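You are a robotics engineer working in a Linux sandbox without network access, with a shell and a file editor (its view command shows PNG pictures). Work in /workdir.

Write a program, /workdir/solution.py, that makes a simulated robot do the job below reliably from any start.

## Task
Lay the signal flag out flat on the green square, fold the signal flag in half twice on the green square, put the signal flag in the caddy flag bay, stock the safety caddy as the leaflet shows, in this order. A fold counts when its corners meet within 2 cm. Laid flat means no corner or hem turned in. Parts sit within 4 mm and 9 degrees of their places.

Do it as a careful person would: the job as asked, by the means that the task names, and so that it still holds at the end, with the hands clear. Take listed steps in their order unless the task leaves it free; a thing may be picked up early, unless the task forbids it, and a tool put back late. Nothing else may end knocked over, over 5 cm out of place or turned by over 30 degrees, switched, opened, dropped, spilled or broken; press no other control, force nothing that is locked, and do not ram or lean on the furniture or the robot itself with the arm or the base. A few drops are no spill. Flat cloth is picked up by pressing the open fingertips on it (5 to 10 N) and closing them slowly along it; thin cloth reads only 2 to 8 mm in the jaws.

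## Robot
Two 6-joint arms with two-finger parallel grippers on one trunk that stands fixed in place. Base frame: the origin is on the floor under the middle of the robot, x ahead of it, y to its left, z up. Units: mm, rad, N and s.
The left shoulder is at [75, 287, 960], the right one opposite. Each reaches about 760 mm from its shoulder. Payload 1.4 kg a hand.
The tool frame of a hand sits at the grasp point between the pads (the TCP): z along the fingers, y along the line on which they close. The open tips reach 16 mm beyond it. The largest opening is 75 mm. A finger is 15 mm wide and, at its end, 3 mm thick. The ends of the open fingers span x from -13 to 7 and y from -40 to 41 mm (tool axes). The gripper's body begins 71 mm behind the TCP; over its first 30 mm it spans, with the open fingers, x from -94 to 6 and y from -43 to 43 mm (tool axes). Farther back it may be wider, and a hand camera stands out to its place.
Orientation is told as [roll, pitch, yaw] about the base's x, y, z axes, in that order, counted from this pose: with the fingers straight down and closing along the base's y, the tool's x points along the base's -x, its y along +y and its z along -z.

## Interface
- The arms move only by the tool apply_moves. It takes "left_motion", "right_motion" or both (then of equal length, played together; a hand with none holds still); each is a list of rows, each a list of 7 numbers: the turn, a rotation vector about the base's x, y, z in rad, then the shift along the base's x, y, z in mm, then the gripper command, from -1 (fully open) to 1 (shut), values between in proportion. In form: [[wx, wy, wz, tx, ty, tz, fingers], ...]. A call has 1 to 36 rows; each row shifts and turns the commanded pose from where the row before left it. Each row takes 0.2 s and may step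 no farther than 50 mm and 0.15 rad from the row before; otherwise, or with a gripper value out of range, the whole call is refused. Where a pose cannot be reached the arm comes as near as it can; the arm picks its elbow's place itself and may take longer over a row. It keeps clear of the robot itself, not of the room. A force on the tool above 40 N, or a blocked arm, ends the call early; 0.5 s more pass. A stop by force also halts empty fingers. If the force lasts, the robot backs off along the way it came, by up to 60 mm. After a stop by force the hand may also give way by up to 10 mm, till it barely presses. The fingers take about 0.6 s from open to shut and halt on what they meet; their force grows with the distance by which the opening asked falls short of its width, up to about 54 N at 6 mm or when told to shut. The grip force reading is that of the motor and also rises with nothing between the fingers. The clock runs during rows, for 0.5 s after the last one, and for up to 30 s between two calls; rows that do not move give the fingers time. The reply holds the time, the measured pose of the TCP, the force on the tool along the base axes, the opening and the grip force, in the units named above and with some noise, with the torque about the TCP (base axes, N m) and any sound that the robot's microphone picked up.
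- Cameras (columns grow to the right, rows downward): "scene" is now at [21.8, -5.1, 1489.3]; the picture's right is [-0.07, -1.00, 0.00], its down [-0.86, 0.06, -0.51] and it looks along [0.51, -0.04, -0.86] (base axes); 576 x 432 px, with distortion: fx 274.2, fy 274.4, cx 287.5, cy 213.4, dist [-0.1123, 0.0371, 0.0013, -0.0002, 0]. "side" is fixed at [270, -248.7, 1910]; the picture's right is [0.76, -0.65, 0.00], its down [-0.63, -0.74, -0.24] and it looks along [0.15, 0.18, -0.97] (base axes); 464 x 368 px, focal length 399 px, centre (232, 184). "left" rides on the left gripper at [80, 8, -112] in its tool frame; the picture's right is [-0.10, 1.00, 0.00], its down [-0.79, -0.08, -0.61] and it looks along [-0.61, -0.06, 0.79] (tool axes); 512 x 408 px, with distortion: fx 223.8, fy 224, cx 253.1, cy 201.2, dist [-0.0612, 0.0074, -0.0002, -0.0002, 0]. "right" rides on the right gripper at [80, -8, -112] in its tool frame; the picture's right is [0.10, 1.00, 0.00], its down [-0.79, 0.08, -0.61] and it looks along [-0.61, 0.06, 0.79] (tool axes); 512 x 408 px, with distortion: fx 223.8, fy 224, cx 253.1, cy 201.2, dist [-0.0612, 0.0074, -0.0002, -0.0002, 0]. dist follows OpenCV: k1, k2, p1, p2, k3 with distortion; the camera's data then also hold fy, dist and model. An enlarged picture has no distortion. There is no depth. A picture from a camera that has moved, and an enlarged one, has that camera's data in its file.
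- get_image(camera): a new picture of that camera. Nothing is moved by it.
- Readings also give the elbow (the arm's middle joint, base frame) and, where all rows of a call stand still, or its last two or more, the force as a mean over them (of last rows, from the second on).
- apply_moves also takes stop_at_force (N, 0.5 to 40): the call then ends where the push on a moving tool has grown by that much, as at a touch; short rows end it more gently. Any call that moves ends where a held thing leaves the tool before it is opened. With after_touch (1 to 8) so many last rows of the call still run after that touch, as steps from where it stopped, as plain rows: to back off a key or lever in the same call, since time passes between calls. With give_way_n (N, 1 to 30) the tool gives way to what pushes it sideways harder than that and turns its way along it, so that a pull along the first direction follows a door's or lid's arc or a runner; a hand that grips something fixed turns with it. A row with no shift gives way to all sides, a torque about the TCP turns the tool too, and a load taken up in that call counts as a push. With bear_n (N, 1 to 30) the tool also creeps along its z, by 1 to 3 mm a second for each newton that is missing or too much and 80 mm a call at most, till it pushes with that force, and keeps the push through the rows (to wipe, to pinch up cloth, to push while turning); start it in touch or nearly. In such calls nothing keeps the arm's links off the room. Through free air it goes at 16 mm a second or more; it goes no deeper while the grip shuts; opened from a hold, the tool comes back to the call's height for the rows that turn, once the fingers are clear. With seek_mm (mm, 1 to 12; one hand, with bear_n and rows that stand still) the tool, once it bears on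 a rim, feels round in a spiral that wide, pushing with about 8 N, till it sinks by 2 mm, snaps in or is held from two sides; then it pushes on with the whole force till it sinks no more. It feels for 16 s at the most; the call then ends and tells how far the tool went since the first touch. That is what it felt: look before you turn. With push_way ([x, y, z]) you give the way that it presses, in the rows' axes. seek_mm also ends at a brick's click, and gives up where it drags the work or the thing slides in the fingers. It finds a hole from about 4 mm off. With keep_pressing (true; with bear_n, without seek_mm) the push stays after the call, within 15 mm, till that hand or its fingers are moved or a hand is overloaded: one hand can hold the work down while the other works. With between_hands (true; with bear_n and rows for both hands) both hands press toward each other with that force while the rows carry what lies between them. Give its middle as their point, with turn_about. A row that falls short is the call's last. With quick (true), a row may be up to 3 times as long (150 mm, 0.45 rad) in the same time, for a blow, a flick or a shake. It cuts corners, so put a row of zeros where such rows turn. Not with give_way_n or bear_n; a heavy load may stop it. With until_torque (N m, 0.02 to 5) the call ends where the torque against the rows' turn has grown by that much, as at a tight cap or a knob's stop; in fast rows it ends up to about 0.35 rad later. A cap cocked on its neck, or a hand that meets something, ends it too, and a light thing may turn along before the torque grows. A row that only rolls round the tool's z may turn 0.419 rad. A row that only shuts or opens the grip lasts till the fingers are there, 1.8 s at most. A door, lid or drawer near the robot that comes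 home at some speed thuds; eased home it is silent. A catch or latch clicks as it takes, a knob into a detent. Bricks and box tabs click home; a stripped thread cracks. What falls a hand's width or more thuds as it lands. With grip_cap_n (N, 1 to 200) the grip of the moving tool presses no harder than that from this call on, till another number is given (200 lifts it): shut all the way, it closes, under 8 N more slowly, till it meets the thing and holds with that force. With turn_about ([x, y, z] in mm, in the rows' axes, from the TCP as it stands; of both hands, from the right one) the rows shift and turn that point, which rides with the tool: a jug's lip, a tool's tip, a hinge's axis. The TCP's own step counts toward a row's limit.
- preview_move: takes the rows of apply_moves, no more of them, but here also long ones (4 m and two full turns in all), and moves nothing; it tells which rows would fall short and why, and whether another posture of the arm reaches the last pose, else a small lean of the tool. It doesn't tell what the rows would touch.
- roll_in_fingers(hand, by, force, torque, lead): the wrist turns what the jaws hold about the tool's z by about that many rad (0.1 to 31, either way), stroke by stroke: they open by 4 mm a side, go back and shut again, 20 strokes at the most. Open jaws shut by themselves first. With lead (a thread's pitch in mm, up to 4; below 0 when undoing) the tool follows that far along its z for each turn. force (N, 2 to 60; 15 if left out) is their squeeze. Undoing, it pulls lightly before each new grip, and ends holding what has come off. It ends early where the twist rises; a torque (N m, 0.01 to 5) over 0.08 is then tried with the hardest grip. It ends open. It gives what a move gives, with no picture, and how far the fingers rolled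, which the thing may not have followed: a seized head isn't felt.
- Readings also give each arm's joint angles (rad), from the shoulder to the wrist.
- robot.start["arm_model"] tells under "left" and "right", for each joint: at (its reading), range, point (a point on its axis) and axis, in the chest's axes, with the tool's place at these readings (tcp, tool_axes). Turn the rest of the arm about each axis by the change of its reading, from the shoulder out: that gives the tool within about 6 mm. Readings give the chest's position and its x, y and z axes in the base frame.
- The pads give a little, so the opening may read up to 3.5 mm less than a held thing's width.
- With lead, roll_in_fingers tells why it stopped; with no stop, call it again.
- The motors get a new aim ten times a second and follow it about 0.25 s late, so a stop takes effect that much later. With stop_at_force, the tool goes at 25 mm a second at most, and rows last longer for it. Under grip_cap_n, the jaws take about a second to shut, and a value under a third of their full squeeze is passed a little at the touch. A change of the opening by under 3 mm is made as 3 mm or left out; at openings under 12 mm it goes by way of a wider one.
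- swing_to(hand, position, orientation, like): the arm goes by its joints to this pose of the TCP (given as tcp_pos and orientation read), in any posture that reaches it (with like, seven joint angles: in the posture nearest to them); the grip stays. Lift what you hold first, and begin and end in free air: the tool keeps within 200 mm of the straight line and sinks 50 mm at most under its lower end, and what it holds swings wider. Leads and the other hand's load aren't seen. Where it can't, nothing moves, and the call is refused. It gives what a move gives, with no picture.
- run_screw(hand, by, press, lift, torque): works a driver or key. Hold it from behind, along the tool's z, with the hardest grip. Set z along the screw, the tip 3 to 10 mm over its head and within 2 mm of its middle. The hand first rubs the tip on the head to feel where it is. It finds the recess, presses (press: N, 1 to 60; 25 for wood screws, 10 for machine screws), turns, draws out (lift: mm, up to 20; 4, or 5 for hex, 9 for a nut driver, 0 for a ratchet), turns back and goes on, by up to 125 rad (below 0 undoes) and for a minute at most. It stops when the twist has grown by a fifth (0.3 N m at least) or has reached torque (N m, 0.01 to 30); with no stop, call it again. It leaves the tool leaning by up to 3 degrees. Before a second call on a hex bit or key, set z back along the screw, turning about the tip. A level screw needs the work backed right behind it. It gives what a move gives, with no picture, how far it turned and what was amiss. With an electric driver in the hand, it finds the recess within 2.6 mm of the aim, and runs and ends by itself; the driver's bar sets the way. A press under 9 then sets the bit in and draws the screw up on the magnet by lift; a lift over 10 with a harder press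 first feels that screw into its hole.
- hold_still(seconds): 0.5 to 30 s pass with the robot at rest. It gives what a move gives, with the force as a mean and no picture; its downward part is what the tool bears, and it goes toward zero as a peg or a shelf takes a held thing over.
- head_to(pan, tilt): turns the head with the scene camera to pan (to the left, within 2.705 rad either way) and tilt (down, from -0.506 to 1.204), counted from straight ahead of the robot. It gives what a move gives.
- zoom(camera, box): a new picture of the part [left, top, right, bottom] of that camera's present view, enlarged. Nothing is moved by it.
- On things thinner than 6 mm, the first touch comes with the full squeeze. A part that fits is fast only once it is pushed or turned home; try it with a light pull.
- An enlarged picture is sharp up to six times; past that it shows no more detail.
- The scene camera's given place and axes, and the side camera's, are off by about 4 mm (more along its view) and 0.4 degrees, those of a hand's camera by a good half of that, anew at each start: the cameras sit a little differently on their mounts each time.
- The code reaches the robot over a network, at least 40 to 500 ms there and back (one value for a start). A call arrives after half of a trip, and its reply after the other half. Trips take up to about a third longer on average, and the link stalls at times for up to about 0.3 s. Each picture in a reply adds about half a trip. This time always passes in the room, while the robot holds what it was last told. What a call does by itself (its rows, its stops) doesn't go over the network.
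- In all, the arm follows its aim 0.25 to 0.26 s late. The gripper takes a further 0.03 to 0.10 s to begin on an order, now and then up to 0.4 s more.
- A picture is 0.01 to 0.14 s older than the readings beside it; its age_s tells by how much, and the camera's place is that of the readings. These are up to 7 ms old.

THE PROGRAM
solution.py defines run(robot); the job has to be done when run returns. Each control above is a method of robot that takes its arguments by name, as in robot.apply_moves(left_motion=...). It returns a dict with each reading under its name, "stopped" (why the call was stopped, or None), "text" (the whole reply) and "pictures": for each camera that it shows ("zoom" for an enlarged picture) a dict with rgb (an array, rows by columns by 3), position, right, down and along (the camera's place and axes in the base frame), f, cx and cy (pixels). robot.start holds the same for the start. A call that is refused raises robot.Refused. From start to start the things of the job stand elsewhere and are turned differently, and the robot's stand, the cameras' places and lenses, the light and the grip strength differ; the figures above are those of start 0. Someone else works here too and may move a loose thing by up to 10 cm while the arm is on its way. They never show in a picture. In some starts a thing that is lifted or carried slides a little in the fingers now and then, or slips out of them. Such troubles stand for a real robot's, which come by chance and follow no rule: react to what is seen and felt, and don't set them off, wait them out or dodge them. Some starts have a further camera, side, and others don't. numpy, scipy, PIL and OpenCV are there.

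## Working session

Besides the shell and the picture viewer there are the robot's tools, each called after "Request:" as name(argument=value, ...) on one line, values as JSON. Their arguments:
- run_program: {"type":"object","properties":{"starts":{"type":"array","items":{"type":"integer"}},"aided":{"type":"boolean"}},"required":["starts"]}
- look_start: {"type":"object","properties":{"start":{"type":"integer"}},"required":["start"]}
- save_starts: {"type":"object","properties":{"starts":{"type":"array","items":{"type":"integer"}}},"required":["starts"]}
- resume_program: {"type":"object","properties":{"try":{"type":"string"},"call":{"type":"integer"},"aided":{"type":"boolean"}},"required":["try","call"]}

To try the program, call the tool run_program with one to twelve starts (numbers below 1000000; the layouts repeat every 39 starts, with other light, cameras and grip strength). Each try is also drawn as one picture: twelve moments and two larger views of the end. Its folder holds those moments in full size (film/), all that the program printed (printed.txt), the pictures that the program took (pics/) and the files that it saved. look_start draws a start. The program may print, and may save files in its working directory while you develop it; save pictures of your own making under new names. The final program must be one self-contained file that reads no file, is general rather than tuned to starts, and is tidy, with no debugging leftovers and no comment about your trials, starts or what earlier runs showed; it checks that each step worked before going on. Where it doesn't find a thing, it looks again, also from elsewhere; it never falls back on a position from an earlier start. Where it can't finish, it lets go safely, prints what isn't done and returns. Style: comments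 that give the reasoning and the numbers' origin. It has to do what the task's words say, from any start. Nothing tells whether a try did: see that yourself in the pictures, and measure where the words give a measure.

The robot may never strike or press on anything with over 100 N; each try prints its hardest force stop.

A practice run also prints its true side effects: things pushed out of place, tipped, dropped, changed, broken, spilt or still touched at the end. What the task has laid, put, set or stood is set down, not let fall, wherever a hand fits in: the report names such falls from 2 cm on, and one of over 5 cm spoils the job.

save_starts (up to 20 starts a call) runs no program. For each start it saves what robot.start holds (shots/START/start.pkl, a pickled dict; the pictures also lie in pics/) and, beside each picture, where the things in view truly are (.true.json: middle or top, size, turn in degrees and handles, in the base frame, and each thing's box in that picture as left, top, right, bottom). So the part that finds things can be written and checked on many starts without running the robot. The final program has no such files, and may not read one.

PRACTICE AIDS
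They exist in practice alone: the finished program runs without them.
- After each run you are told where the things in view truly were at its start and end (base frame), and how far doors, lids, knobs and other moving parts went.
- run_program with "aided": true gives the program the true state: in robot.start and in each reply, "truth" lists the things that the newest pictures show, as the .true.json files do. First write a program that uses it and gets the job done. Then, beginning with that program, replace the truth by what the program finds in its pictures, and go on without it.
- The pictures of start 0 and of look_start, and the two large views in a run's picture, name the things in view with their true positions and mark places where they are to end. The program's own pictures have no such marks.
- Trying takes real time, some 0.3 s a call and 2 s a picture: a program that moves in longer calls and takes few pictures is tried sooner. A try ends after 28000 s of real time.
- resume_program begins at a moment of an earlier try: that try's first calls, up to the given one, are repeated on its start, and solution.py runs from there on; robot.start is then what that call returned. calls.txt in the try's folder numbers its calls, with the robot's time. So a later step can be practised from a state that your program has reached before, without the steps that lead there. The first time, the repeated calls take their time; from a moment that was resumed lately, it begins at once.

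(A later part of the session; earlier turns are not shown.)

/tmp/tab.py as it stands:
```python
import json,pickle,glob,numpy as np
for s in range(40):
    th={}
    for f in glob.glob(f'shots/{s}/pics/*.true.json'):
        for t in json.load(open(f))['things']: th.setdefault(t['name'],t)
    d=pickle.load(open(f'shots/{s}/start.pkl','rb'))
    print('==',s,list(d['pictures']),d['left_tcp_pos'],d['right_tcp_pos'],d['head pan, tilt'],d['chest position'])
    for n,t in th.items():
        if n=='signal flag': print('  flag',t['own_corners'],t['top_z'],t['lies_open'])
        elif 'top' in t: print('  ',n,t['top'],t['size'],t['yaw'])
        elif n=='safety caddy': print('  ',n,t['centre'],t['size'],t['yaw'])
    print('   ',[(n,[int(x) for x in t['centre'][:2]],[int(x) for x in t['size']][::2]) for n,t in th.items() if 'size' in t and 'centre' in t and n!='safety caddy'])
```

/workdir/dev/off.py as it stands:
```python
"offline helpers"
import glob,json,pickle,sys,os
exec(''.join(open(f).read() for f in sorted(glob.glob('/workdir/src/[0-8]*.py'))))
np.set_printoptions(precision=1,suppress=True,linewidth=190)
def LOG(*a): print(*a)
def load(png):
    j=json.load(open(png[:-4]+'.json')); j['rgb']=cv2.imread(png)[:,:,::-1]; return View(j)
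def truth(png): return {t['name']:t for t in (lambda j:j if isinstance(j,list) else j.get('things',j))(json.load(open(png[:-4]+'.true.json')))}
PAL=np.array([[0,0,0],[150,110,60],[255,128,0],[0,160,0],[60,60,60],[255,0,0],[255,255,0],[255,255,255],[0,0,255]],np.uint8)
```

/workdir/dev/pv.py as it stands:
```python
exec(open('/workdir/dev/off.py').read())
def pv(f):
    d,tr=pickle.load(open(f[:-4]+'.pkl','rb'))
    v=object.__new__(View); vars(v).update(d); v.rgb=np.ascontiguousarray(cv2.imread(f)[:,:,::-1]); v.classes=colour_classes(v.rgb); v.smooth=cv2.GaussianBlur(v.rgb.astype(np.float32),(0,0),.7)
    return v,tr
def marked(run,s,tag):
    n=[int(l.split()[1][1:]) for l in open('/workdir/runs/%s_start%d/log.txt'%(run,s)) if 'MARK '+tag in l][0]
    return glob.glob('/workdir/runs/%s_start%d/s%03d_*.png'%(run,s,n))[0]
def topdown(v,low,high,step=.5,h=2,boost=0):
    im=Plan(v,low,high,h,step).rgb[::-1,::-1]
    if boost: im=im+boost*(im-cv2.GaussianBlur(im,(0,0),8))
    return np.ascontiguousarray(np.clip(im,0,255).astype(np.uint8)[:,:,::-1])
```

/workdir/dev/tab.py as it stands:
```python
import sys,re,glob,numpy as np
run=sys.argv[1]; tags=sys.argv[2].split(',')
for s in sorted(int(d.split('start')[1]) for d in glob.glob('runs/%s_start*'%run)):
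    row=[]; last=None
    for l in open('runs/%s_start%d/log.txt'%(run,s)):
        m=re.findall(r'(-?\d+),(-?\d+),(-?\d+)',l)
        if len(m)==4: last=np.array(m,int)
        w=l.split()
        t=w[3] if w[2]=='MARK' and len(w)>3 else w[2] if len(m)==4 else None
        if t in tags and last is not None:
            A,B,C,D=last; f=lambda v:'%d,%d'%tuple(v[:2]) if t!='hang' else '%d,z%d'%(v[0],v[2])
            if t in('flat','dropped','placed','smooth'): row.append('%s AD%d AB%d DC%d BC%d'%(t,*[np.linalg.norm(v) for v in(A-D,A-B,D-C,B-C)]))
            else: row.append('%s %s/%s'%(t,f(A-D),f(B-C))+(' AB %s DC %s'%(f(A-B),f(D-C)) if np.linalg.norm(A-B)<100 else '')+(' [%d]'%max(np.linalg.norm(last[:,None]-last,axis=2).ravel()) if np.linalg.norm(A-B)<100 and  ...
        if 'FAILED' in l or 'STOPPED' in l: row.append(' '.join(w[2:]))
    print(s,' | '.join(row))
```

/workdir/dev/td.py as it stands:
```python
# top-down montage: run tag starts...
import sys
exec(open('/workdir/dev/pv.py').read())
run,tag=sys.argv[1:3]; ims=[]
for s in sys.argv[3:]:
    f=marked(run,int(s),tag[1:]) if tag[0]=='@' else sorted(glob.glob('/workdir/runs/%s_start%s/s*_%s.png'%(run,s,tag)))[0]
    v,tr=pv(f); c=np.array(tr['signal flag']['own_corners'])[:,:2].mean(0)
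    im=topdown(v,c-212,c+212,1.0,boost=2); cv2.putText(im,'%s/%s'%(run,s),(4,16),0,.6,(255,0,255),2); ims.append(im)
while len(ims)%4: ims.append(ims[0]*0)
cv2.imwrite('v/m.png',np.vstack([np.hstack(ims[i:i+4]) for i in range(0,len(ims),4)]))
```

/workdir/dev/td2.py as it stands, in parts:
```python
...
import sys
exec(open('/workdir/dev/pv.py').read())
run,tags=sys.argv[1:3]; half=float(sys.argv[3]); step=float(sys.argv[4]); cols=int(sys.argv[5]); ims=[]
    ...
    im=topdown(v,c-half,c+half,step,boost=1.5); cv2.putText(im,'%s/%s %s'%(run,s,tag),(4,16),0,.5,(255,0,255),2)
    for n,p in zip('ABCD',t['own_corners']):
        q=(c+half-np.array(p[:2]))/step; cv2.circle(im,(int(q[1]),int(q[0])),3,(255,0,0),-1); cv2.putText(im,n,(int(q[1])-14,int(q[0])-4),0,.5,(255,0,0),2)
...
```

Request:
run_program(starts=[0,1,2,3,4,5,6,7,8,9,10,11], aided=true)

```text
start 0: the program ran to its end; ended at 301 s after 136 calls; force stops 0; side effects: none; picture: runs/123_start0/film.png
truly, at the start (base frame, mm): signal flag middle [485.0, 176.0, 743.0], its own corners [[326.0, 320.0, 740.0], [334.0, 25.0, 740.0], [550.0, 239.0, 741.0], [629.0, 351.0, 740.0]], 74% lying open; green square top [485.0, 215.0, 740.0], turned -90.0 degrees; caddy flag bay top [437.0, -135.0, 744.0], turned -90.0 degrees; signal horn middle [485.0, -342.0, 804.0], turned 43.0 degrees; flashlight middle [572.0, -547.0, 797.0], turned 57.0 degrees; spare plug tube middle [487.0, -420.0, 790.0], turned -137.0 degrees; shear pin tube middle [365.0, -455.0, 775.0], turned -53.0 degrees; large bung middle [425.0, -474.0, 782.0], turned 18.0 degrees; medium bung middle [553.0, -440.0, 776.0], turned -125.0 degrees; small bung middle [420.0, -359.0, 770.0], turned -109.0 degrees; patch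 tub middle [360.0, -324.0, 778.0], turned -177.0 degrees; safety caddy middle [500.0, -135.0, 760.0], turned -90.0 degrees
truly, at the end (base frame, mm): signal flag middle [353.0, 255.0, 721.0], its own corners [[541.0, 324.0, 741.0], [266.0, 434.0, 660.0], [253.0, 176.0, 585.0], [449.0, 67.0, 740.0]], 60% lying open; green square top [485.0, 215.0, 740.0], turned -90.0 degrees; caddy flag bay top [437.0, -135.0, 744.0], turned -90.0 degrees; signal horn middle [485.0, -342.0, 804.0], turned 43.0 degrees; flashlight middle [572.0, -547.0, 797.0], turned 57.0 degrees; spare plug tube middle [487.0, -420.0, 790.0], turned -137.0 degrees; shear pin tube middle [365.0, -455.0, 775.0], turned -53.0 degrees; large bung middle [425.0, -474.0, 782.0], turned 18.0 degrees; medium bung middle [553.0, -440.0, 776.0], turned -125.0 degrees; small bung middle [420.0, -359.0, 770.0], turned -109.0 degrees; patch tub middle [360.0, -324.0, 778.0], turned -177.0 degrees

start 1: the program ran to its end; ended at 271 s after 134 calls; force stops 0; side effects: none; picture: runs/123_start1/film.png
truly, at the start (base frame, mm): signal flag middle [489.0, 249.0, 743.0], its own corners [[344.0, 408.0, 740.0], [324.0, 111.0, 740.0], [559.0, 306.0, 741.0], [649.0, 409.0, 740.0]], 73% lying open; green square top [435.0, 265.0, 740.0], turned -90.0 degrees; caddy flag bay top [387.0, -85.0, 744.0], turned -90.0 degrees; signal horn middle [485.0, -509.0, 804.0], turned 178.0 degrees; flashlight middle [275.0, -406.0, 797.0], turned 103.0 degrees; spare plug tube middle [461.0, -387.0, 790.0], turned 80.0 degrees; shear pin tube middle [460.0, -247.0, 775.0], turned -164.0 degrees; large bung middle [327.0, -320.0, 782.0], turned -122.0 degrees; medium bung middle [579.0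, -302.0, 776.0], turned 136.0 degrees; small bung middle [466.0, -294.0, 770.0], turned 91.0 degrees; patch tub middle [374.0, -451.0, 778.0], turned 118.0 degrees; safety caddy middle [450.0, -85.0, 760.0], turned -90.0 degrees
truly, at the end (base frame, mm): signal flag middle [417.0, 210.0, 742.0], its own corners [[589.0, 368.0, 744.0], [214.0, 332.0, 739.0], [255.0, 39.0, 740.0], [587.0, 89.0, 744.0]], 92% lying open; green square top [435.0, 265.0, 740.0], turned -90.0 degrees; caddy flag bay top [387.0, -85.0, 744.0], turned -90.0 degrees; signal horn middle [485.0, -509.0, 804.0], turned 178.0 degrees; flashlight middle [275.0, -406.0, 797.0], turned 103.0 degrees; spare plug tube middle [461.0, -387.0, 790.0], turned 80.0 degrees; shear pin tube middle [460.0, -247.0, 775.0], turned -164.0 degrees; large bung middle [327.0, -320.0, 782.0], turned -122.0 degrees; medium bung middle [579.0, -302.0, 776.0], turned 136.0 degrees; small bung middle [466.0, -294.0, 770.0], turned 91.0 degrees; patch tub middle [374.0, -451.0, 778.0], turned 118.0 degrees

start 2: the program ran to its end; ended at 282 s after 133 calls; force stops 0; side effects: none; picture: runs/123_start2/film.png
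truly, at the start (base frame, mm): signal flag middle [428.0, 57.0, 743.0], its own corners [[264.0, 194.0, 740.0], [284.0, -101.0, 740.0], [491.0, 122.0, 741.0], [566.0, 237.0, 740.0]], 74% lying open; green square top [385.0, 65.0, 740.0], turned -90.0 degrees; caddy flag bay top [337.0, -285.0, 744.0], turned -90.0 degrees; signal horn middle [250.0, -458.0, 804.0], turned -14.0 degrees; flashlight middle [541.0, -605.0, 797.0], turned -105.0 degrees; spare plug tube middle [340.0, -595.0, 790.0], turned -40.0 degrees; shear pin tube middle [330.0, -531.0, 775.0], turned -87.0 degrees; large bung middle [409.0, -502.0, 782.0], turned 150.0 degrees; medium bung middle [264.0, -550.0, 776.0], turned -42.0 degrees; small bung middle [307.0, -648.0, 770.0], turned -138.0 degrees; patch tub middle [590.0, -459.0, 778.0], turned -33.0 degrees; safety caddy middle [400.0, -285.0, 760.0], turned -90.0 degrees
truly, at the end (base frame, mm): signal flag middle [406.0, 22.0, 741.0], its own corners [[579.0, 179.0, 740.0], [213.0, 161.0, 740.0], [228.0, -136.0, 740.0], [577.0, -118.0, 740.0]], 95% lying open; green square top [385.0, 65.0, 740.0], turned -90.0 degrees; caddy flag bay top [337.0, -285.0, 744.0], turned -90.0 degrees; signal horn middle [250.0, -458.0, 804.0], turned -14.0 degrees; flashlight middle [541.0, -605.0, 797.0], turned -105.0 degrees; spare plug tube middle [340.0, -595.0, 790.0], turned -40.0 degrees; shear pin tube middle [330.0, -531.0, 775.0], turned -87.0 degrees; large bung middle [409.0, -502.0, 782.0], turned 150.0 degrees; medium bung middle [264.0, -550.0, 776.0], turned -42.0 degrees; small bung middle [307.0, -648.0, 770.0], turned -138.0 degrees; patch tub middle [590.0, -459.0, 778.0], turned -33.0 degrees

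start 3: the program ran to its end; ended at 294 s after 136 calls; force stops 0; side effects: none; picture: runs/123_start3/film.png
truly, at the start (base frame, mm): signal flag middle [406.0, 226.0, 743.0], its own corners [[251.0, 374.0, 740.0], [252.0, 78.0, 740.0], [474.0, 287.0, 741.0], [555.0, 397.0, 740.0]], 74% lying open; green square top [385.0, 165.0, 740.0], turned -90.0 degrees; caddy flag bay top [337.0, -185.0, 744.0], turned -90.0 degrees; signal horn middle [493.0, -414.0, 804.0], turned 88.0 degrees; flashlight middle [448.0, -586.0, 797.0], turned -145.0 degrees; spare plug tube middle [548.0, -353.0, 790.0], turned 94.0 degrees; shear pin tube middle [284.0, -476.0, 775.0], turned -75.0 degrees; large bung middle [541.0, -500.0, 782.0], turned 78.0 degrees; medium bung middle [476.0, -497.0, 776.0], turned 87.0 degrees; small bung middle [401.0, -454.0, 770.0], turned -171.0 degrees; patch tub middle [411.0, -380.0, 778.0], turned 134.0 degrees; safety caddy middle [400.0, -185.0, 760.0], turned -90.0 degrees
truly, at the end (base frame, mm): signal flag middle [413.0, 125.0, 742.0], its own corners [[579.0, 270.0, 740.0], [238.0, 281.0, 740.0], [227.0, -23.0, 740.0], [577.0, -16.0, 740.0]], 89% lying open; green square top [385.0, 165.0, 740.0], turned -90.0 degrees; caddy flag bay top [337.0, -185.0, 744.0], turned -90.0 degrees; signal horn middle [493.0, -414.0, 804.0], turned 88.0 degrees; flashlight middle [448.0, -586.0, 797.0], turned -145.0 degrees; spare plug tube middle [548.0, -353.0, 790.0], turned 94.0 degrees; shear pin tube middle [284.0, -476.0, 775.0], turned -75.0 degrees; large bung middle [541.0, -500.0, 782.0], turned 78.0 degrees; medium bung middle [476.0, -497.0, 776.0], turned 87.0 degrees; small bung middle [401.0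, -454.0, 770.0], turned -171.0 degrees; patch tub middle [411.0, -380.0, 778.0], turned 134.0 degrees

start 4: the program ran to its end; ended at 275 s after 134 calls; force stops 0; side effects: none; picture: runs/123_start4/film.png
truly, at the start (base frame, mm): signal flag middle [405.0, 248.0, 743.0], its own corners [[246.0, 393.0, 740.0], [254.0, 97.0, 740.0], [471.0, 311.0, 741.0], [550.0, 422.0, 740.0]], 74% lying open; green square top [385.0, 215.0, 740.0], turned -90.0 degrees; caddy flag bay top [337.0, -135.0, 744.0], turned -90.0 degrees; signal horn middle [478.0, -419.0, 804.0], turned -173.0 degrees; flashlight middle [479.0, -318.0, 797.0], turned -49.0 degrees; spare plug tube middle [236.0, -500.0, 790.0], turned 112.0 degrees; shear pin tube middle [384.0, -419.0, 775.0], turned 0.0 degrees; large bung middle [574.0, -480.0, 782.0], turned -177.0 degrees; medium bung middle [289.0, -308.0, 776.0], turned 157.0 degrees; small bung middle [307.0, -451.0, 770.0], turned -119.0 degrees; patch tub middle [355.0, -307.0, 778.0], turned 51.0 degrees; safety caddy middle [400.0, -135.0, 760.0], turned -90.0 degrees
truly, at the end (base frame, mm): signal flag middle [409.0, 171.0, 741.0], its own corners [[584.0, 322.0, 740.0], [222.0, 316.0, 740.0], [231.0, 12.0, 740.0], [577.0, 31.0, 740.0]], 94% lying open; green square top [385.0, 215.0, 740.0], turned -90.0 degrees; caddy flag bay top [337.0, -135.0, 744.0], turned -90.0 degrees; signal horn middle [478.0, -419.0, 804.0], turned -173.0 degrees; flashlight middle [479.0, -318.0, 797.0], turned -49.0 degrees; spare plug tube middle [236.0, -500.0, 790.0], turned 112.0 degrees; shear pin tube middle [384.0, -419.0, 775.0], turned 0.0 degrees; large bung middle [574.0, -480.0, 782.0], turned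 -177.0 degrees; medium bung middle [289.0, -308.0, 776.0], turned 157.0 degrees; small bung middle [307.0, -451.0, 770.0], turned -119.0 degrees; patch tub middle [355.0, -307.0, 778.0], turned 51.0 degrees

start 5: the program ran to its end; ended at 291 s after 135 calls; force stops 0; side effects: none; picture: runs/123_start5/film.png
truly, at the start (base frame, mm): signal flag middle [524.0, 188.0, 743.0], its own corners [[407.0, 367.0, 740.0], [340.0, 80.0, 740.0], [604.0, 232.0, 741.0], [708.0, 321.0, 740.0]], 74% lying open; green square top [485.0, 165.0, 740.0], turned -90.0 degrees; caddy flag bay top [437.0, -185.0, 744.0], turned -90.0 degrees; signal horn middle [344.0, -497.0, 804.0], turned -89.0 degrees; flashlight middle [675.0, -384.0, 797.0], turned -139.0 degrees; spare plug tube middle [553.0, -406.0, 790.0], turned -67.0 degrees; shear pin tube middle [603.0, -505.0, 775.0], turned 167.0 degrees; large bung middle [472.0, -405.0, 782.0], turned -118.0 degrees; medium bung middle [529.0, -502.0, 776.0], turned 10.0 degrees; small bung middle [347.0, -372.0, 770.0], turned 57.0 degrees; patch tub middle [699.0, -532.0, 778.0], turned 63.0 degrees; safety caddy middle [500.0, -185.0, 760.0], turned -90.0 degrees
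truly, at the end (base frame, mm): signal flag middle [484.0, 125.0, 742.0], its own corners [[656.0, 274.0, 740.0], [295.0, 268.0, 740.0], [308.0, -33.0, 740.0], [661.0, -12.0, 740.0]], 93% lying open; green square top [485.0, 165.0, 740.0], turned -90.0 degrees; caddy flag bay top [437.0, -185.0, 744.0], turned -90.0 degrees; signal horn middle [344.0, -497.0, 804.0], turned -89.0 degrees; flashlight middle [675.0, -384.0, 797.0], turned -139.0 degrees; spare plug tube middle [553.0, -406.0, 790.0], turned -67.0 degrees; shear pin tube middle [603.0, -505.0, 775.0], turned 167.0 degrees; large bung middle [472.0, -405.0, 782.0], turned -118.0 degrees; medium bung middle [529.0, -502.0, 776.0], turned 10.0 degrees; small bung middle [347.0, -372.0, 770.0], turned 57.0 degrees; patch tub middle [699.0, -532.0, 778.0], turned 63.0 degrees

start 6: the program ran to its end; ended at 274 s after 136 calls; force stops 0; side effects: none; picture: runs/123_start6/film.png
truly, at the start (base frame, mm): signal flag middle [449.0, 106.0, 743.0], its own corners [[302.0, 263.0, 740.0], [287.0, -33.0, 740.0], [520.0, 163.0, 741.0], [607.0, 268.0, 740.0]], 74% lying open; green square top [435.0, 115.0, 740.0], turned -90.0 degrees; caddy flag bay top [387.0, -235.0, 744.0], turned -90.0 degrees; signal horn middle [546.0, -601.0, 804.0], turned 3.0 degrees; flashlight middle [245.0, -379.0, 797.0], turned -29.0 degrees; spare plug tube middle [536.0, -460.0, 790.0], turned -33.0 degrees; shear pin tube middle [303.0, -458.0, 775.0], turned -100.0 degrees; large bung middle [566.0, -530.0, 782.0], turned 43.0 degrees; medium bung middle [330.0, -405.0, 776.0], turned -78.0 degrees; small bung middle [456.0, -439.0, 770.0], turned 122.0 degrees; patch tub middle [369.0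, -501.0, 778.0], turned 18.0 degrees; safety caddy middle [450.0, -235.0, 760.0], turned -90.0 degrees
truly, at the end (base frame, mm): signal flag middle [458.0, 67.0, 741.0], its own corners [[628.0, 225.0, 742.0], [266.0, 208.0, 740.0], [283.0, -95.0, 740.0], [640.0, -63.0, 740.0]], 96% lying open; green square top [435.0, 115.0, 740.0], turned -90.0 degrees; caddy flag bay top [387.0, -235.0, 744.0], turned -90.0 degrees; signal horn middle [546.0, -601.0, 804.0], turned 3.0 degrees; flashlight middle [245.0, -379.0, 797.0], turned -29.0 degrees; spare plug tube middle [536.0, -460.0, 790.0], turned -33.0 degrees; shear pin tube middle [303.0, -458.0, 775.0], turned -100.0 degrees; large bung middle [566.0, -530.0, 782.0], turned 43.0 degrees; medium bung middle [330.0, -405.0, 776.0], turned -78.0 degrees; small bung middle [456.0, -439.0, 770.0], turned 122.0 degrees; patch tub middle [369.0, -501.0, 778.0], turned 18.0 degrees

start 7: the program ran to its end; ended at 290 s after 136 calls; force stops 0; side effects: none; picture: runs/123_start7/film.png
truly, at the start (base frame, mm): signal flag middle [488.0, 92.0, 743.0], its own corners [[359.0, 263.0, 740.0], [312.0, -29.0, 740.0], [565.0, 141.0, 741.0], [663.0, 236.0, 740.0]], 73% lying open; green square top [485.0, 65.0, 740.0], turned -90.0 degrees; caddy flag bay top [437.0, -285.0, 744.0], turned -90.0 degrees; signal horn middle [487.0, -545.0, 804.0], turned 176.0 degrees; flashlight middle [694.0, -443.0, 797.0], turned -169.0 degrees; spare plug tube middle [342.0, -532.0, 790.0], turned 60.0 degrees; shear pin tube middle [525.0, -719.0, 775.0], turned 115.0 degrees; large bung middle [433.0, -471.0, 782.0], turned -46.0 degrees; medium bung middle [572.0, -475.0, 776.0], turned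 -57.0 degrees; small bung middle [466.0, -609.0, 770.0], turned 148.0 degrees; patch tub middle [586.0, -557.0, 778.0], turned 58.0 degrees
truly, at the end (base frame, mm): signal flag middle [518.0, 25.0, 741.0], its own corners [[690.0, 164.0, 740.0], [339.0, 180.0, 740.0], [330.0, -124.0, 740.0], [685.0, -116.0, 740.0]], 92% lying open; green square top [485.0, 65.0, 740.0], turned -90.0 degrees; caddy flag bay top [437.0, -285.0, 744.0], turned -90.0 degrees; signal horn middle [487.0, -545.0, 804.0], turned 176.0 degrees; flashlight middle [694.0, -443.0, 797.0], turned -169.0 degrees; spare plug tube middle [342.0, -532.0, 790.0], turned 60.0 degrees; shear pin tube middle [525.0, -719.0, 775.0], turned 115.0 degrees; large bung middle [433.0, -471.0, 782.0], turned -46.0 degrees; medium bung middle [572.0, -475.0, 776.0], turned -57.0 degrees; small bung middle [466.0, -609.0, 770.0], turned 148.0 degrees; patch tub middle [586.0, -557.0, 778.0], turned 58.0 degrees

start 8: the program ran to its end; ended at 267 s after 130 calls; force stops 0; side effects: none; picture: runs/123_start8/film.png
truly, at the start (base frame, mm): signal flag middle [432.0, 244.0, 743.0], its own corners [[259.0, 370.0, 740.0], [298.0, 78.0, 740.0], [492.0, 313.0, 741.0], [557.0, 432.0, 740.0]], 74% lying open; green square top [435.0, 265.0, 740.0], turned -90.0 degrees; caddy flag bay top [387.0, -85.0, 744.0], turned -90.0 degrees; signal horn middle [760.0, -279.0, 804.0], turned 140.0 degrees; flashlight middle [442.0, -398.0, 797.0], turned 173.0 degrees; spare plug tube middle [348.0, -430.0, 790.0], turned -127.0 degrees; shear pin tube middle [545.0, -348.0, 775.0], turned 41.0 degrees; large bung middle [366.0, -329.0, 782.0], turned 138.0 degrees; medium bung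 middle [458.0, -341.0, 776.0], turned -82.0 degrees; small bung middle [294.0, -288.0, 770.0], turned 55.0 degrees; patch tub middle [295.0, -370.0, 778.0], turned 179.0 degrees; safety caddy middle [450.0, -85.0, 760.0], turned -90.0 degrees
truly, at the end (base frame, mm): signal flag middle [389.0, 225.0, 740.0], its own corners [[573.0, 367.0, 740.0], [202.0, 373.0, 729.0], [206.0, 68.0, 734.0], [580.0, 97.0, 740.0]], 96% lying open; green square top [435.0, 265.0, 740.0], turned -90.0 degrees; caddy flag bay top [387.0, -85.0, 744.0], turned -90.0 degrees; signal horn middle [760.0, -279.0, 804.0], turned 140.0 degrees; flashlight middle [442.0, -398.0, 797.0], turned 173.0 degrees; spare plug tube middle [348.0, -430.0, 790.0], turned -127.0 degrees; shear pin tube middle [545.0, -348.0, 775.0], turned 41.0 degrees; large bung middle [366.0, -329.0, 782.0], turned 138.0 degrees; medium bung middle [458.0, -341.0, 776.0], turned -82.0 degrees; small bung middle [294.0, -288.0, 770.0], turned 55.0 degrees; patch tub middle [295.0, -370.0, 778.0], turned 179.0 degrees

start 9: the program ran to its end; ended at 267 s after 134 calls; force stops 0; side effects: none; picture: runs/123_start9/film.png
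truly, at the start (base frame, mm): signal flag middle [480.0, 224.0, 743.0], its own corners [[330.0, 377.0, 740.0], [321.0, 81.0, 740.0], [550.0, 282.0, 741.0], [635.0, 389.0, 740.0]], 74% lying open; green square top [435.0, 215.0, 740.0], turned -90.0 degrees; caddy flag bay top [387.0, -135.0, 744.0], turned -90.0 degrees; signal horn middle [344.0, -391.0, 804.0], turned 115.0 degrees; flashlight middle [591.0, -375.0, 797.0], turned -27.0 degrees; spare plug tube middle [465.0, -376.0, 790.0], turned -173.0 degrees; shear pin tube middle [260.0, -338.0, 775.0], turned 173.0 degrees; large bung middle [388.0, -304.0, 782.0], turned -103.0 degrees; medium bung middle [588.0, -483.0, 776.0], turned -137.0 degrees; small bung middle [331.0, -307.0, 770.0], turned 122.0 degrees; patch tub middle [486.0, -307.0, 778.0], turned 159.0 degrees; safety caddy middle [450.0, -135.0, 760.0], turned -90.0 degrees
truly, at the end (base frame, mm): signal flag middle [457.0, 169.0, 741.0], its own corners [[628.0, 327.0, 740.0], [265.0, 309.0, 740.0], [281.0, 5.0, 740.0], [636.0, 39.0, 740.0]], 96% lying open; green square top [435.0, 215.0, 740.0], turned -90.0 degrees; caddy flag bay top [387.0, -135.0, 744.0], turned -90.0 degrees; signal horn middle [344.0, -391.0, 804.0], turned 115.0 degrees; flashlight middle [591.0, -375.0, 797.0], turned -27.0 degrees; spare plug tube middle [465.0, -376.0, 790.0], turned -173.0 degrees; shear pin tube middle [260.0, -338.0, 775.0], turned 173.0 degrees; large bung middle [388.0, -304.0, 782.0], turned -103.0 degrees; medium bung middle [588.0, -483.0, 776.0], turned -137.0 degrees; small bung middle [331.0, -307.0, 770.0], turned 122.0 degrees; patch tub middle [486.0, -307.0, 778.0], turned 159.0 degrees

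start 10: the program ran to its end; ended at 289 s after 132 calls; force stops 0; side effects: none; picture: runs/123_start10/film.png
truly, at the start (base frame, mm): signal flag middle [473.0, 227.0, 743.0], its own corners [[319.0, 375.0, 740.0], [318.0, 80.0, 740.0], [541.0, 288.0, 741.0], [624.0, 396.0, 740.0]], 73% lying open; green square top [435.0, 165.0, 740.0], turned -90.0 degrees; caddy flag bay top [387.0, -185.0, 744.0], turned -90.0 degrees; signal horn middle [525.0, -440.0, 804.0], turned 0.0 degrees; flashlight middle [356.0, -448.0, 797.0], turned 126.0 degrees; spare plug tube middle [431.0, -448.0, 790.0], turned 119.0 degrees; shear pin tube middle [318.0, -338.0, 775.0], turned -179.0 degrees; large bung middle [446.0, -568.0, 782.0], turned -8.0 degrees; medium bung middle [274.0, -394.0, 776.0], turned -152.0 degrees; small bung middle [475.0, -355.0, 770.0], turned -168.0 degrees; patch tub middle [551.0, -362.0, 778.0], turned 156.0 degrees; safety caddy middle [450.0, -185.0, 760.0], turned -90.0 degrees
truly, at the end (base frame, mm): signal flag middle [446.0, 123.0, 741.0], its own corners [[621.0, 276.0, 744.0], [255.0, 268.0, 740.0], [264.0, -36.0, 740.0], [628.0, -18.0, 740.0]], 98% lying open; green square top [435.0, 165.0, 740.0], turned -90.0 degrees; caddy flag bay top [387.0, -185.0, 744.0], turned -90.0 degrees; signal horn middle [525.0, -440.0, 804.0], turned 0.0 degrees; flashlight middle [356.0, -448.0, 797.0], turned 126.0 degrees; spare plug tube middle [431.0, -448.0, 790.0], turned 119.0 degrees; shear pin tube middle [318.0, -338.0, 775.0], turned -179.0 degrees; large bung middle [446.0, -568.0, 782.0], turned -8.0 degrees; medium bung middle [274.0, -394.0, 776.0], turned -152.0 degrees; small bung middle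 [475.0, -355.0, 770.0], turned -168.0 degrees; patch tub middle [551.0, -362.0, 778.0], turned 156.0 degrees

start 11: the program ran to its end; ended at 265 s after 135 calls; force stops 0; side effects: none; picture: runs/123_start11/film.png
truly, at the start (base frame, mm): signal flag middle [449.0, 167.0, 743.0], its own corners [[329.0, 345.0, 740.0], [266.0, 57.0, 740.0], [529.0, 211.0, 741.0], [631.0, 302.0, 740.0]], 74% lying open; green square top [385.0, 165.0, 740.0], turned -90.0 degrees; caddy flag bay top [337.0, -185.0, 744.0], turned -90.0 degrees; signal horn middle [652.0, -438.0, 804.0], turned -76.0 degrees; flashlight middle [303.0, -545.0, 797.0], turned 157.0 degrees; spare plug tube middle [480.0, -347.0, 790.0], turned -63.0 degrees; shear pin tube middle [485.0, -452.0, 775.0], turned 175.0 degrees; large bung middle [409.0, -369.0, 782.0], turned -14.0 degrees; medium bung middle [535.0, -413.0, 776.0], turned -122.0 degrees; small bung middle [323.0, -487.0, 770.0], turned 9.0 degrees; patch tub middle [228.0, -357.0, 778.0], turned -52.0 degrees; safety caddy middle [400.0, -185.0, 760.0], turned -90.0 degrees
truly, at the end (base frame, mm): signal flag middle [405.0, 109.0, 741.0], its own corners [[563.0, 280.0, 741.0], [201.0, 234.0, 740.0], [243.0, -68.0, 740.0], [584.0, -7.0, 740.0]], 95% lying open; green square top [385.0, 165.0, 740.0], turned -90.0 degrees; caddy flag bay top [337.0, -185.0, 744.0], turned -90.0 degrees; signal horn middle [652.0, -438.0, 804.0], turned -76.0 degrees; flashlight middle [303.0, -545.0, 797.0], turned 157.0 degrees; spare plug tube middle [480.0, -347.0, 790.0], turned -63.0 degrees; shear pin tube middle [485.0, -452.0, 775.0], turned 175.0 degrees; large bung middle [409.0, -369.0, 782.0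], turned -14.0 degrees; medium bung middle [535.0, -413.0, 776.0], turned -122.0 degrees; small bung middle [323.0, -487.0, 770.0], turned 9.0 degrees; patch tub middle [228.0, -357.0, 778.0], turned -52.0 degrees
```

```bash
cd /workdir; python3 dev/tab.py 123 dropped,smooth; python3 dev/tips.py 123; grep -h spacing runs/123_start2/log.txt | awk '{printf "%s/%s ",$4,$5}'; python3 dev/td.py 123 @dropped 0 1 2 3 4 5 6 7 8 9 10 11
```

```text
0 dropped AD260 AB315 DC286 BC278 | smooth AD272 AB305 DC272 BC268
1 dropped AD275 AB373 DC339 BC297 | smooth AD279 AB376 DC335 BC296
2 dropped AD287 AB377 DC359 BC297 | smooth AD297 AB366 DC349 BC297
3 dropped AD277 AB366 DC363 BC304 | smooth AD286 AB342 DC350 BC304
4 dropped AD280 AB369 DC353 BC303 | smooth AD291 AB362 DC346 BC304
5 dropped AD273 AB372 DC362 BC301 | smooth AD286 AB361 DC354 BC301
6 dropped AD270 AB372 DC360 BC303 | smooth AD288 AB362 DC358 BC303
7 dropped AD280 AB370 DC364 BC304 | smooth AD280 AB351 DC355 BC304
8 dropped AD269 AB361 DC370 BC305 | smooth AD270 AB371 DC375 BC305
9 dropped AD284 AB367 DC357 BC304 | smooth AD288 AB363 DC356 BC304
10 dropped AD295 AB364 DC365 BC304 | smooth AD294 AB366 DC364 BC304
11 dropped AD291 AB371 DC351 BC304 | smooth AD287 AB364 DC346 BC304
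123 0 dn L 17,34 R -8,46 sp 259 AD 267 | hung L 5,37 R 4,115 sp 255 AD 253 | back L -22,-72 R 41,-164 sp 257 AD 260
123 1 dn L 26,35 R 34,38 sp 220 AD 281 | hung L 29,35 R 35,36 sp 222 AD 287 | back L 26,27 R 19,29 sp 219 AD 264
123 2 dn L 55,33 R 57,33 sp 184 AD 297 | hung L 57,34 R 56,33 sp 188 AD 302 | back L 52,31 R 50,35 sp 183 AD 286
123 3 dn L -5,40 R 14,33 sp 256 AD 266 | hung L 6,38 R 15,35 sp 247 AD 270 | back L 3,34 R 11,30 sp 256 AD 271
123 4 dn L 28,33 R 36,33 sp 219 AD 284 | hung L 30,35 R 34,35 sp 209 AD 274 | back L 26,32 R 31,29 sp 218 AD 276
123 5 dn L 43,34 R 49,35 sp 185 AD 279 | hung L 46,35 R 52,35 sp 180 AD 279 | back L 43,28 R 44,34 sp 185 AD 273
123 6 dn L 6,35 R 14,33 sp 256 AD 277 | hung L 8,35 R 15,35 sp 256 AD 280 | back L 0,30 R 9,35 sp 255 AD 265
123 7 dn L 29,35 R 34,35 sp 220 AD 284 | hung L 32,35 R 35,38 sp 221 AD 288 | back L 25,33 R 26,33 sp 219 AD 271
123 8 dn L 51,32 R 57,34 sp 183 AD 292 | hung L 49,36 R 46,43 sp 185 AD 281 | back L 47,31 R 37,36 sp 183 AD 268
123 9 dn L 12,32 R 25,30 sp 251 AD 289 | hung L 13,32 R 25,31 sp 243 AD 281 | back L 8,29 R 24,23 sp 251 AD 284
123 10 dn L 38,29 R 43,30 sp 220 AD 303 | hung L 41,21 R 41,28 sp 212 AD 295 | back L 40,15 R 37,23 sp 220 AD 298
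123 11 dn L 50,33 R 55,31 sp 186 AD 292 | hung L 52,34 R 52,35 sp 176 AD 281 | back L 52,15 R 53,26 sp 184 AD 290
0.0/0.0 0.0/0.0 -0.17/0.0 4.28/0.14 -3.02/-3.25 -4.58/-0.83 -2.86/2.83 -0.28/5.12 0.29/5.35 -2.55/5.11 -1.33/7.15 -0.89/8.21 -6.71/0.0 -4.23/5.37 -1.78/8.75 0.09/10.17 
```

View /workdir/v/m.png

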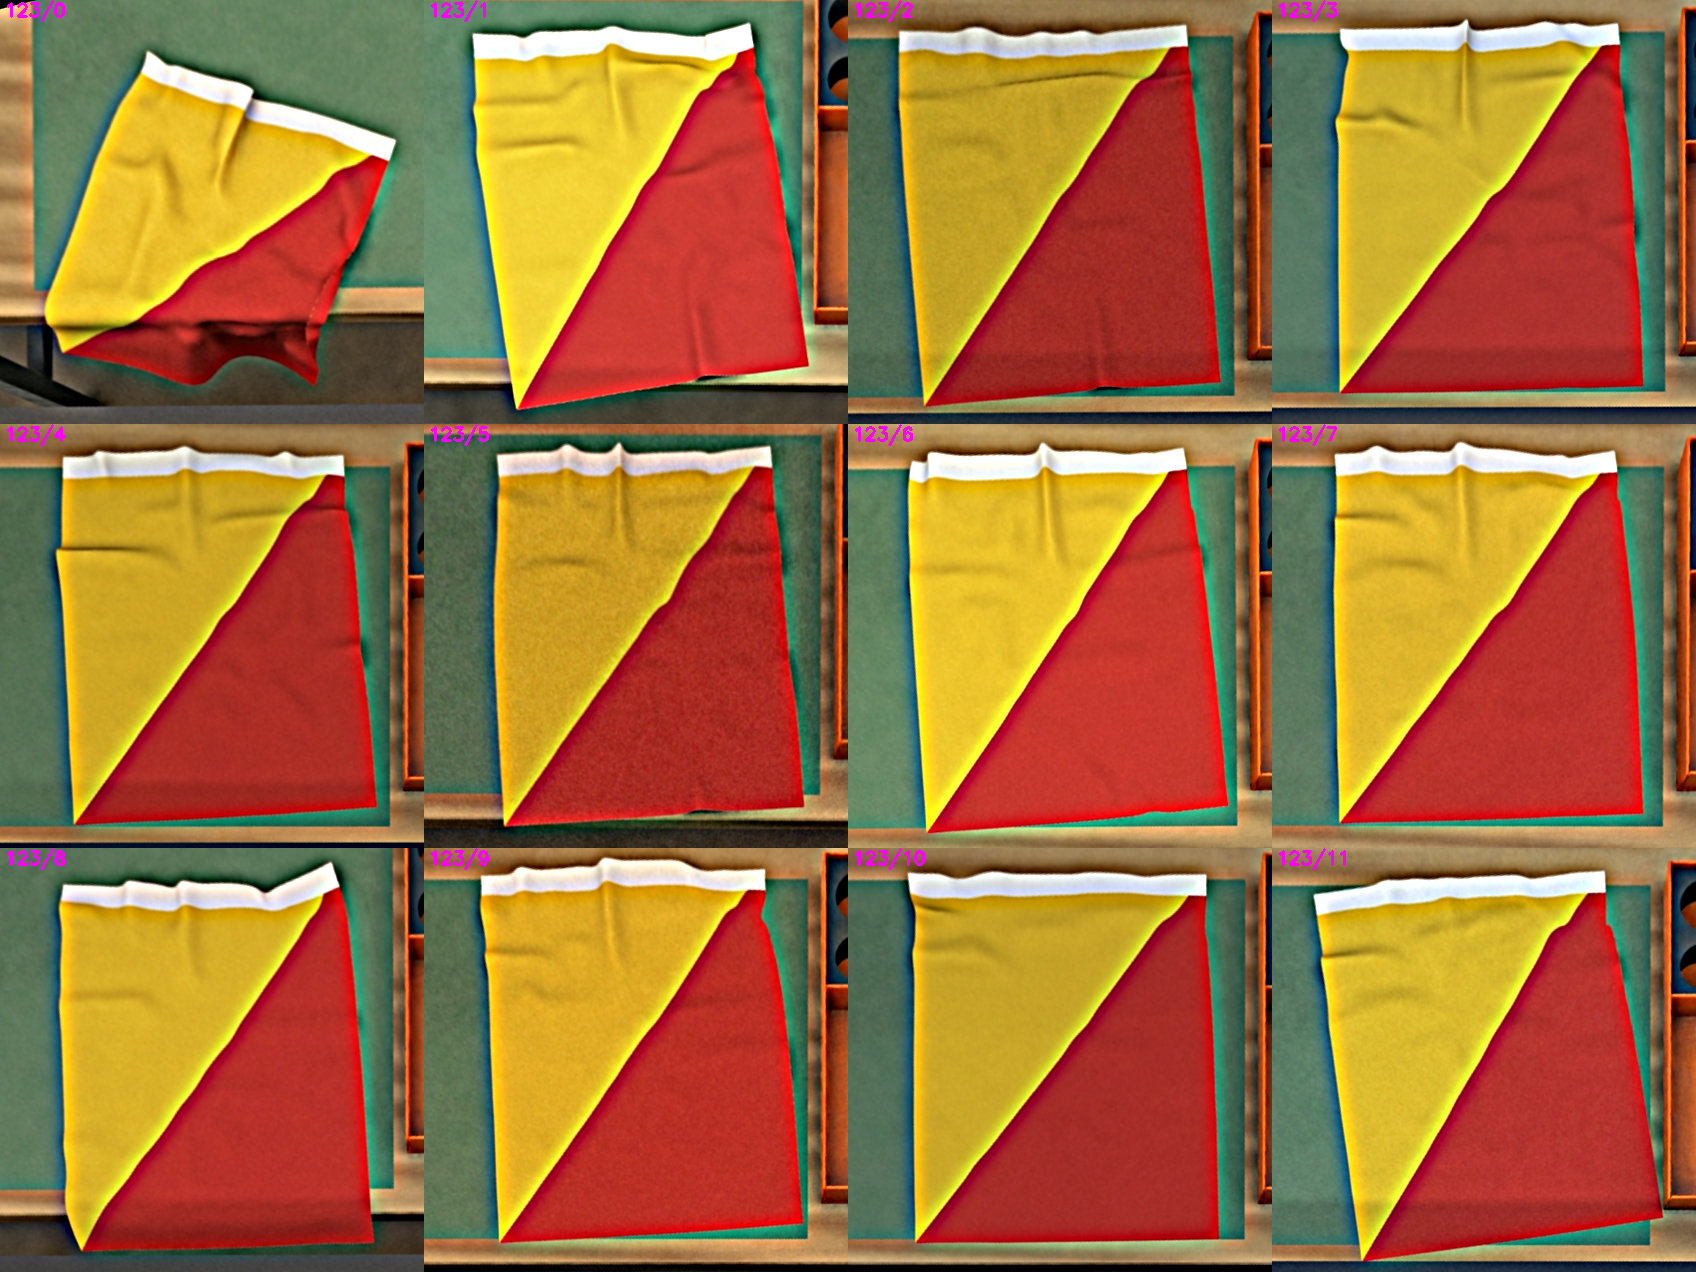

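```bash
cd /workdir && cat > dev/td3.py <<'E'
# sequence of pictures around the drop
import sys
exec(open('/workdir/dev/pv.py').read())
ims=[]
for rs in sys.argv[1:]:
    run,s=rs.split('/'); fs=sorted(glob.glob('/workdir/runs/%s_start%s/s[0-9]*.png'%(run,s))); i=[k for k,f in enumerate(fs) if 'hung' in f][0]
    j=i-2 if 'push' in fs[i-1] else i-1
    for f in (fs[j],fs[i],fs[i+2],fs[min(i+3,len(fs)-1)]):
        v,tr=pv(f); t=tr['signal flag']; A,B,C,D=np.array(t['own_corners'])[:,:2]; c=(A+D)/2-(130,0)
        im=topdown(v,c-(170,212),c+(170,212),1.0,boost=2.5); cv2.putText(im,rs+' '+os.path.basename(f)[:-4],(4,16),0,.6,(255,0,255),2); ims.append(cv2.resize(im,(424,340)))
cv2.imwrite('v/m.png',np.vstack([np.hstack(ims[i:i+4]) for i in range(0,len(ims),4)]))
E
python3 dev/td3.py 123/4 123/10 123/2 123/7
```

```text
(no output)
```

View /workdir/v/m.png

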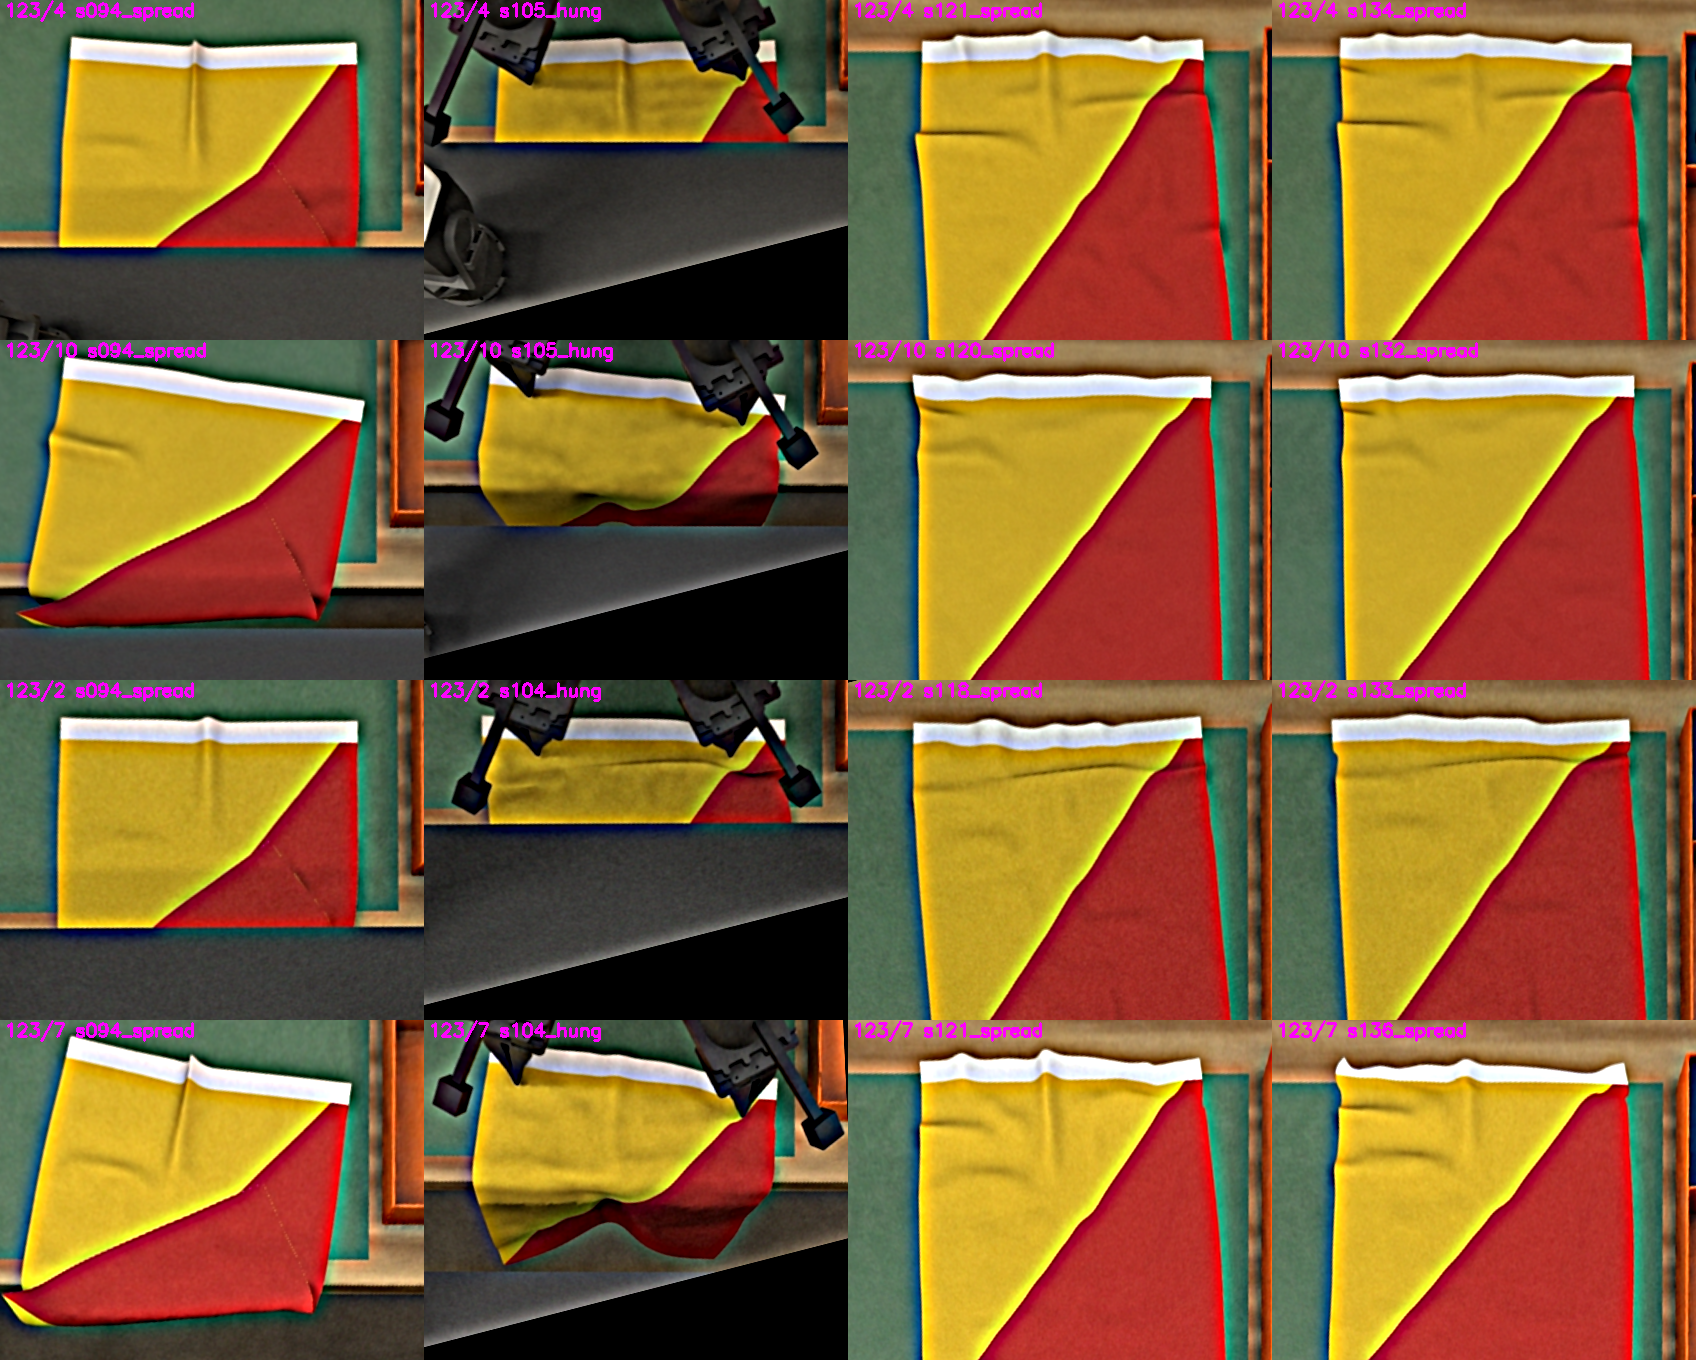

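```bash
cd /workdir && ls -d runs/1[01]* | tr '\n' ' ' | sed 's/runs\///g' | cut -c1-1500; echo; grep -l "edge" dev/e*.py | tr '\n' ' '; for r in 113 114 115 116 117; do for d in runs/${r}_*; do echo "$d: $(grep -h 'VARIANT' $d/log.txt | cut -c1-150) $(grep -c . $d/log.txt)"; done; done | head -40
```

```text
100_start0 101_start0 102_start0 103_start0 104_start0 105_start0 106_start0 107_start0 108_start0 109_start0 110_start0 111_start0 112_start1 112_start2 112_start3 112_start4 112_start5 112_start6 113_start0 114_start0 115_start2 116_start0 116_start1 116_start10 116_start11 116_start2 116_start3 116_start4 116_start5 116_start6 116_start7 116_start8 116_start9 117_start0 117_start1 117_start10 117_start11 117_start2 117_start3 117_start4 117_start5 117_start6 117_start7 117_start8 117_start9 118_start0 118_start1 118_start10 118_start11 118_start2 118_start3 118_start4 118_start5 118_start6 118_start7 118_start8 118_start9 119_start2 

dev/e104.py dev/e61.py dev/e62.py dev/e70.py runs/113_start0:  21
runs/114_start0:  24
runs/115_start2:  8
runs/116_start0:  116
runs/116_start1:  157
runs/116_start10:  136
runs/116_start11:  153
runs/116_start2:  31
runs/116_start3:  48
runs/116_start4:  52
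runs/116_start5:  40
runs/116_start6:  34
runs/116_start7:  30
runs/116_start8:  140
runs/116_start9:  138
runs/117_start0:   88 #57 VARIANT skew 0 pre 290 K 35 wide 0 58
runs/117_start1:   74 #57 VARIANT skew -12 pre 290 K 35 wide 6 50
runs/117_start10:   87 #57 VARIANT skew -12 pre 235 K 60 wide 0 48
runs/117_start11:   81 #57 VARIANT skew -23 pre 235 K 60 wide 6 50
runs/117_start2:   74 #57 VARIANT skew -23 pre 290 K 35 wide 0 50
runs/117_start3:   85 #57 VARIANT skew 0 pre 235 K 35 wide 6 50
runs/117_start4:   73 #57 VARIANT skew -12 pre 235 K 35 wide 0 48
runs/117_start5:   87 #57 VARIANT skew -23 pre 235 K 35 wide 6 50
runs/117_start6:   73 #57 VARIANT skew 0 pre 290 K 60 wide 0 50
runs/117_start7:   87 #57 VARIANT skew -12 pre 290 K 60 wide 6 50
runs/117_start8:   72 #57 VARIANT skew -23 pre 290 K 60 wide 0 50
runs/117_start9:   70 #57 VARIANT skew 0 pre 235 K 60 wide 6 50
```

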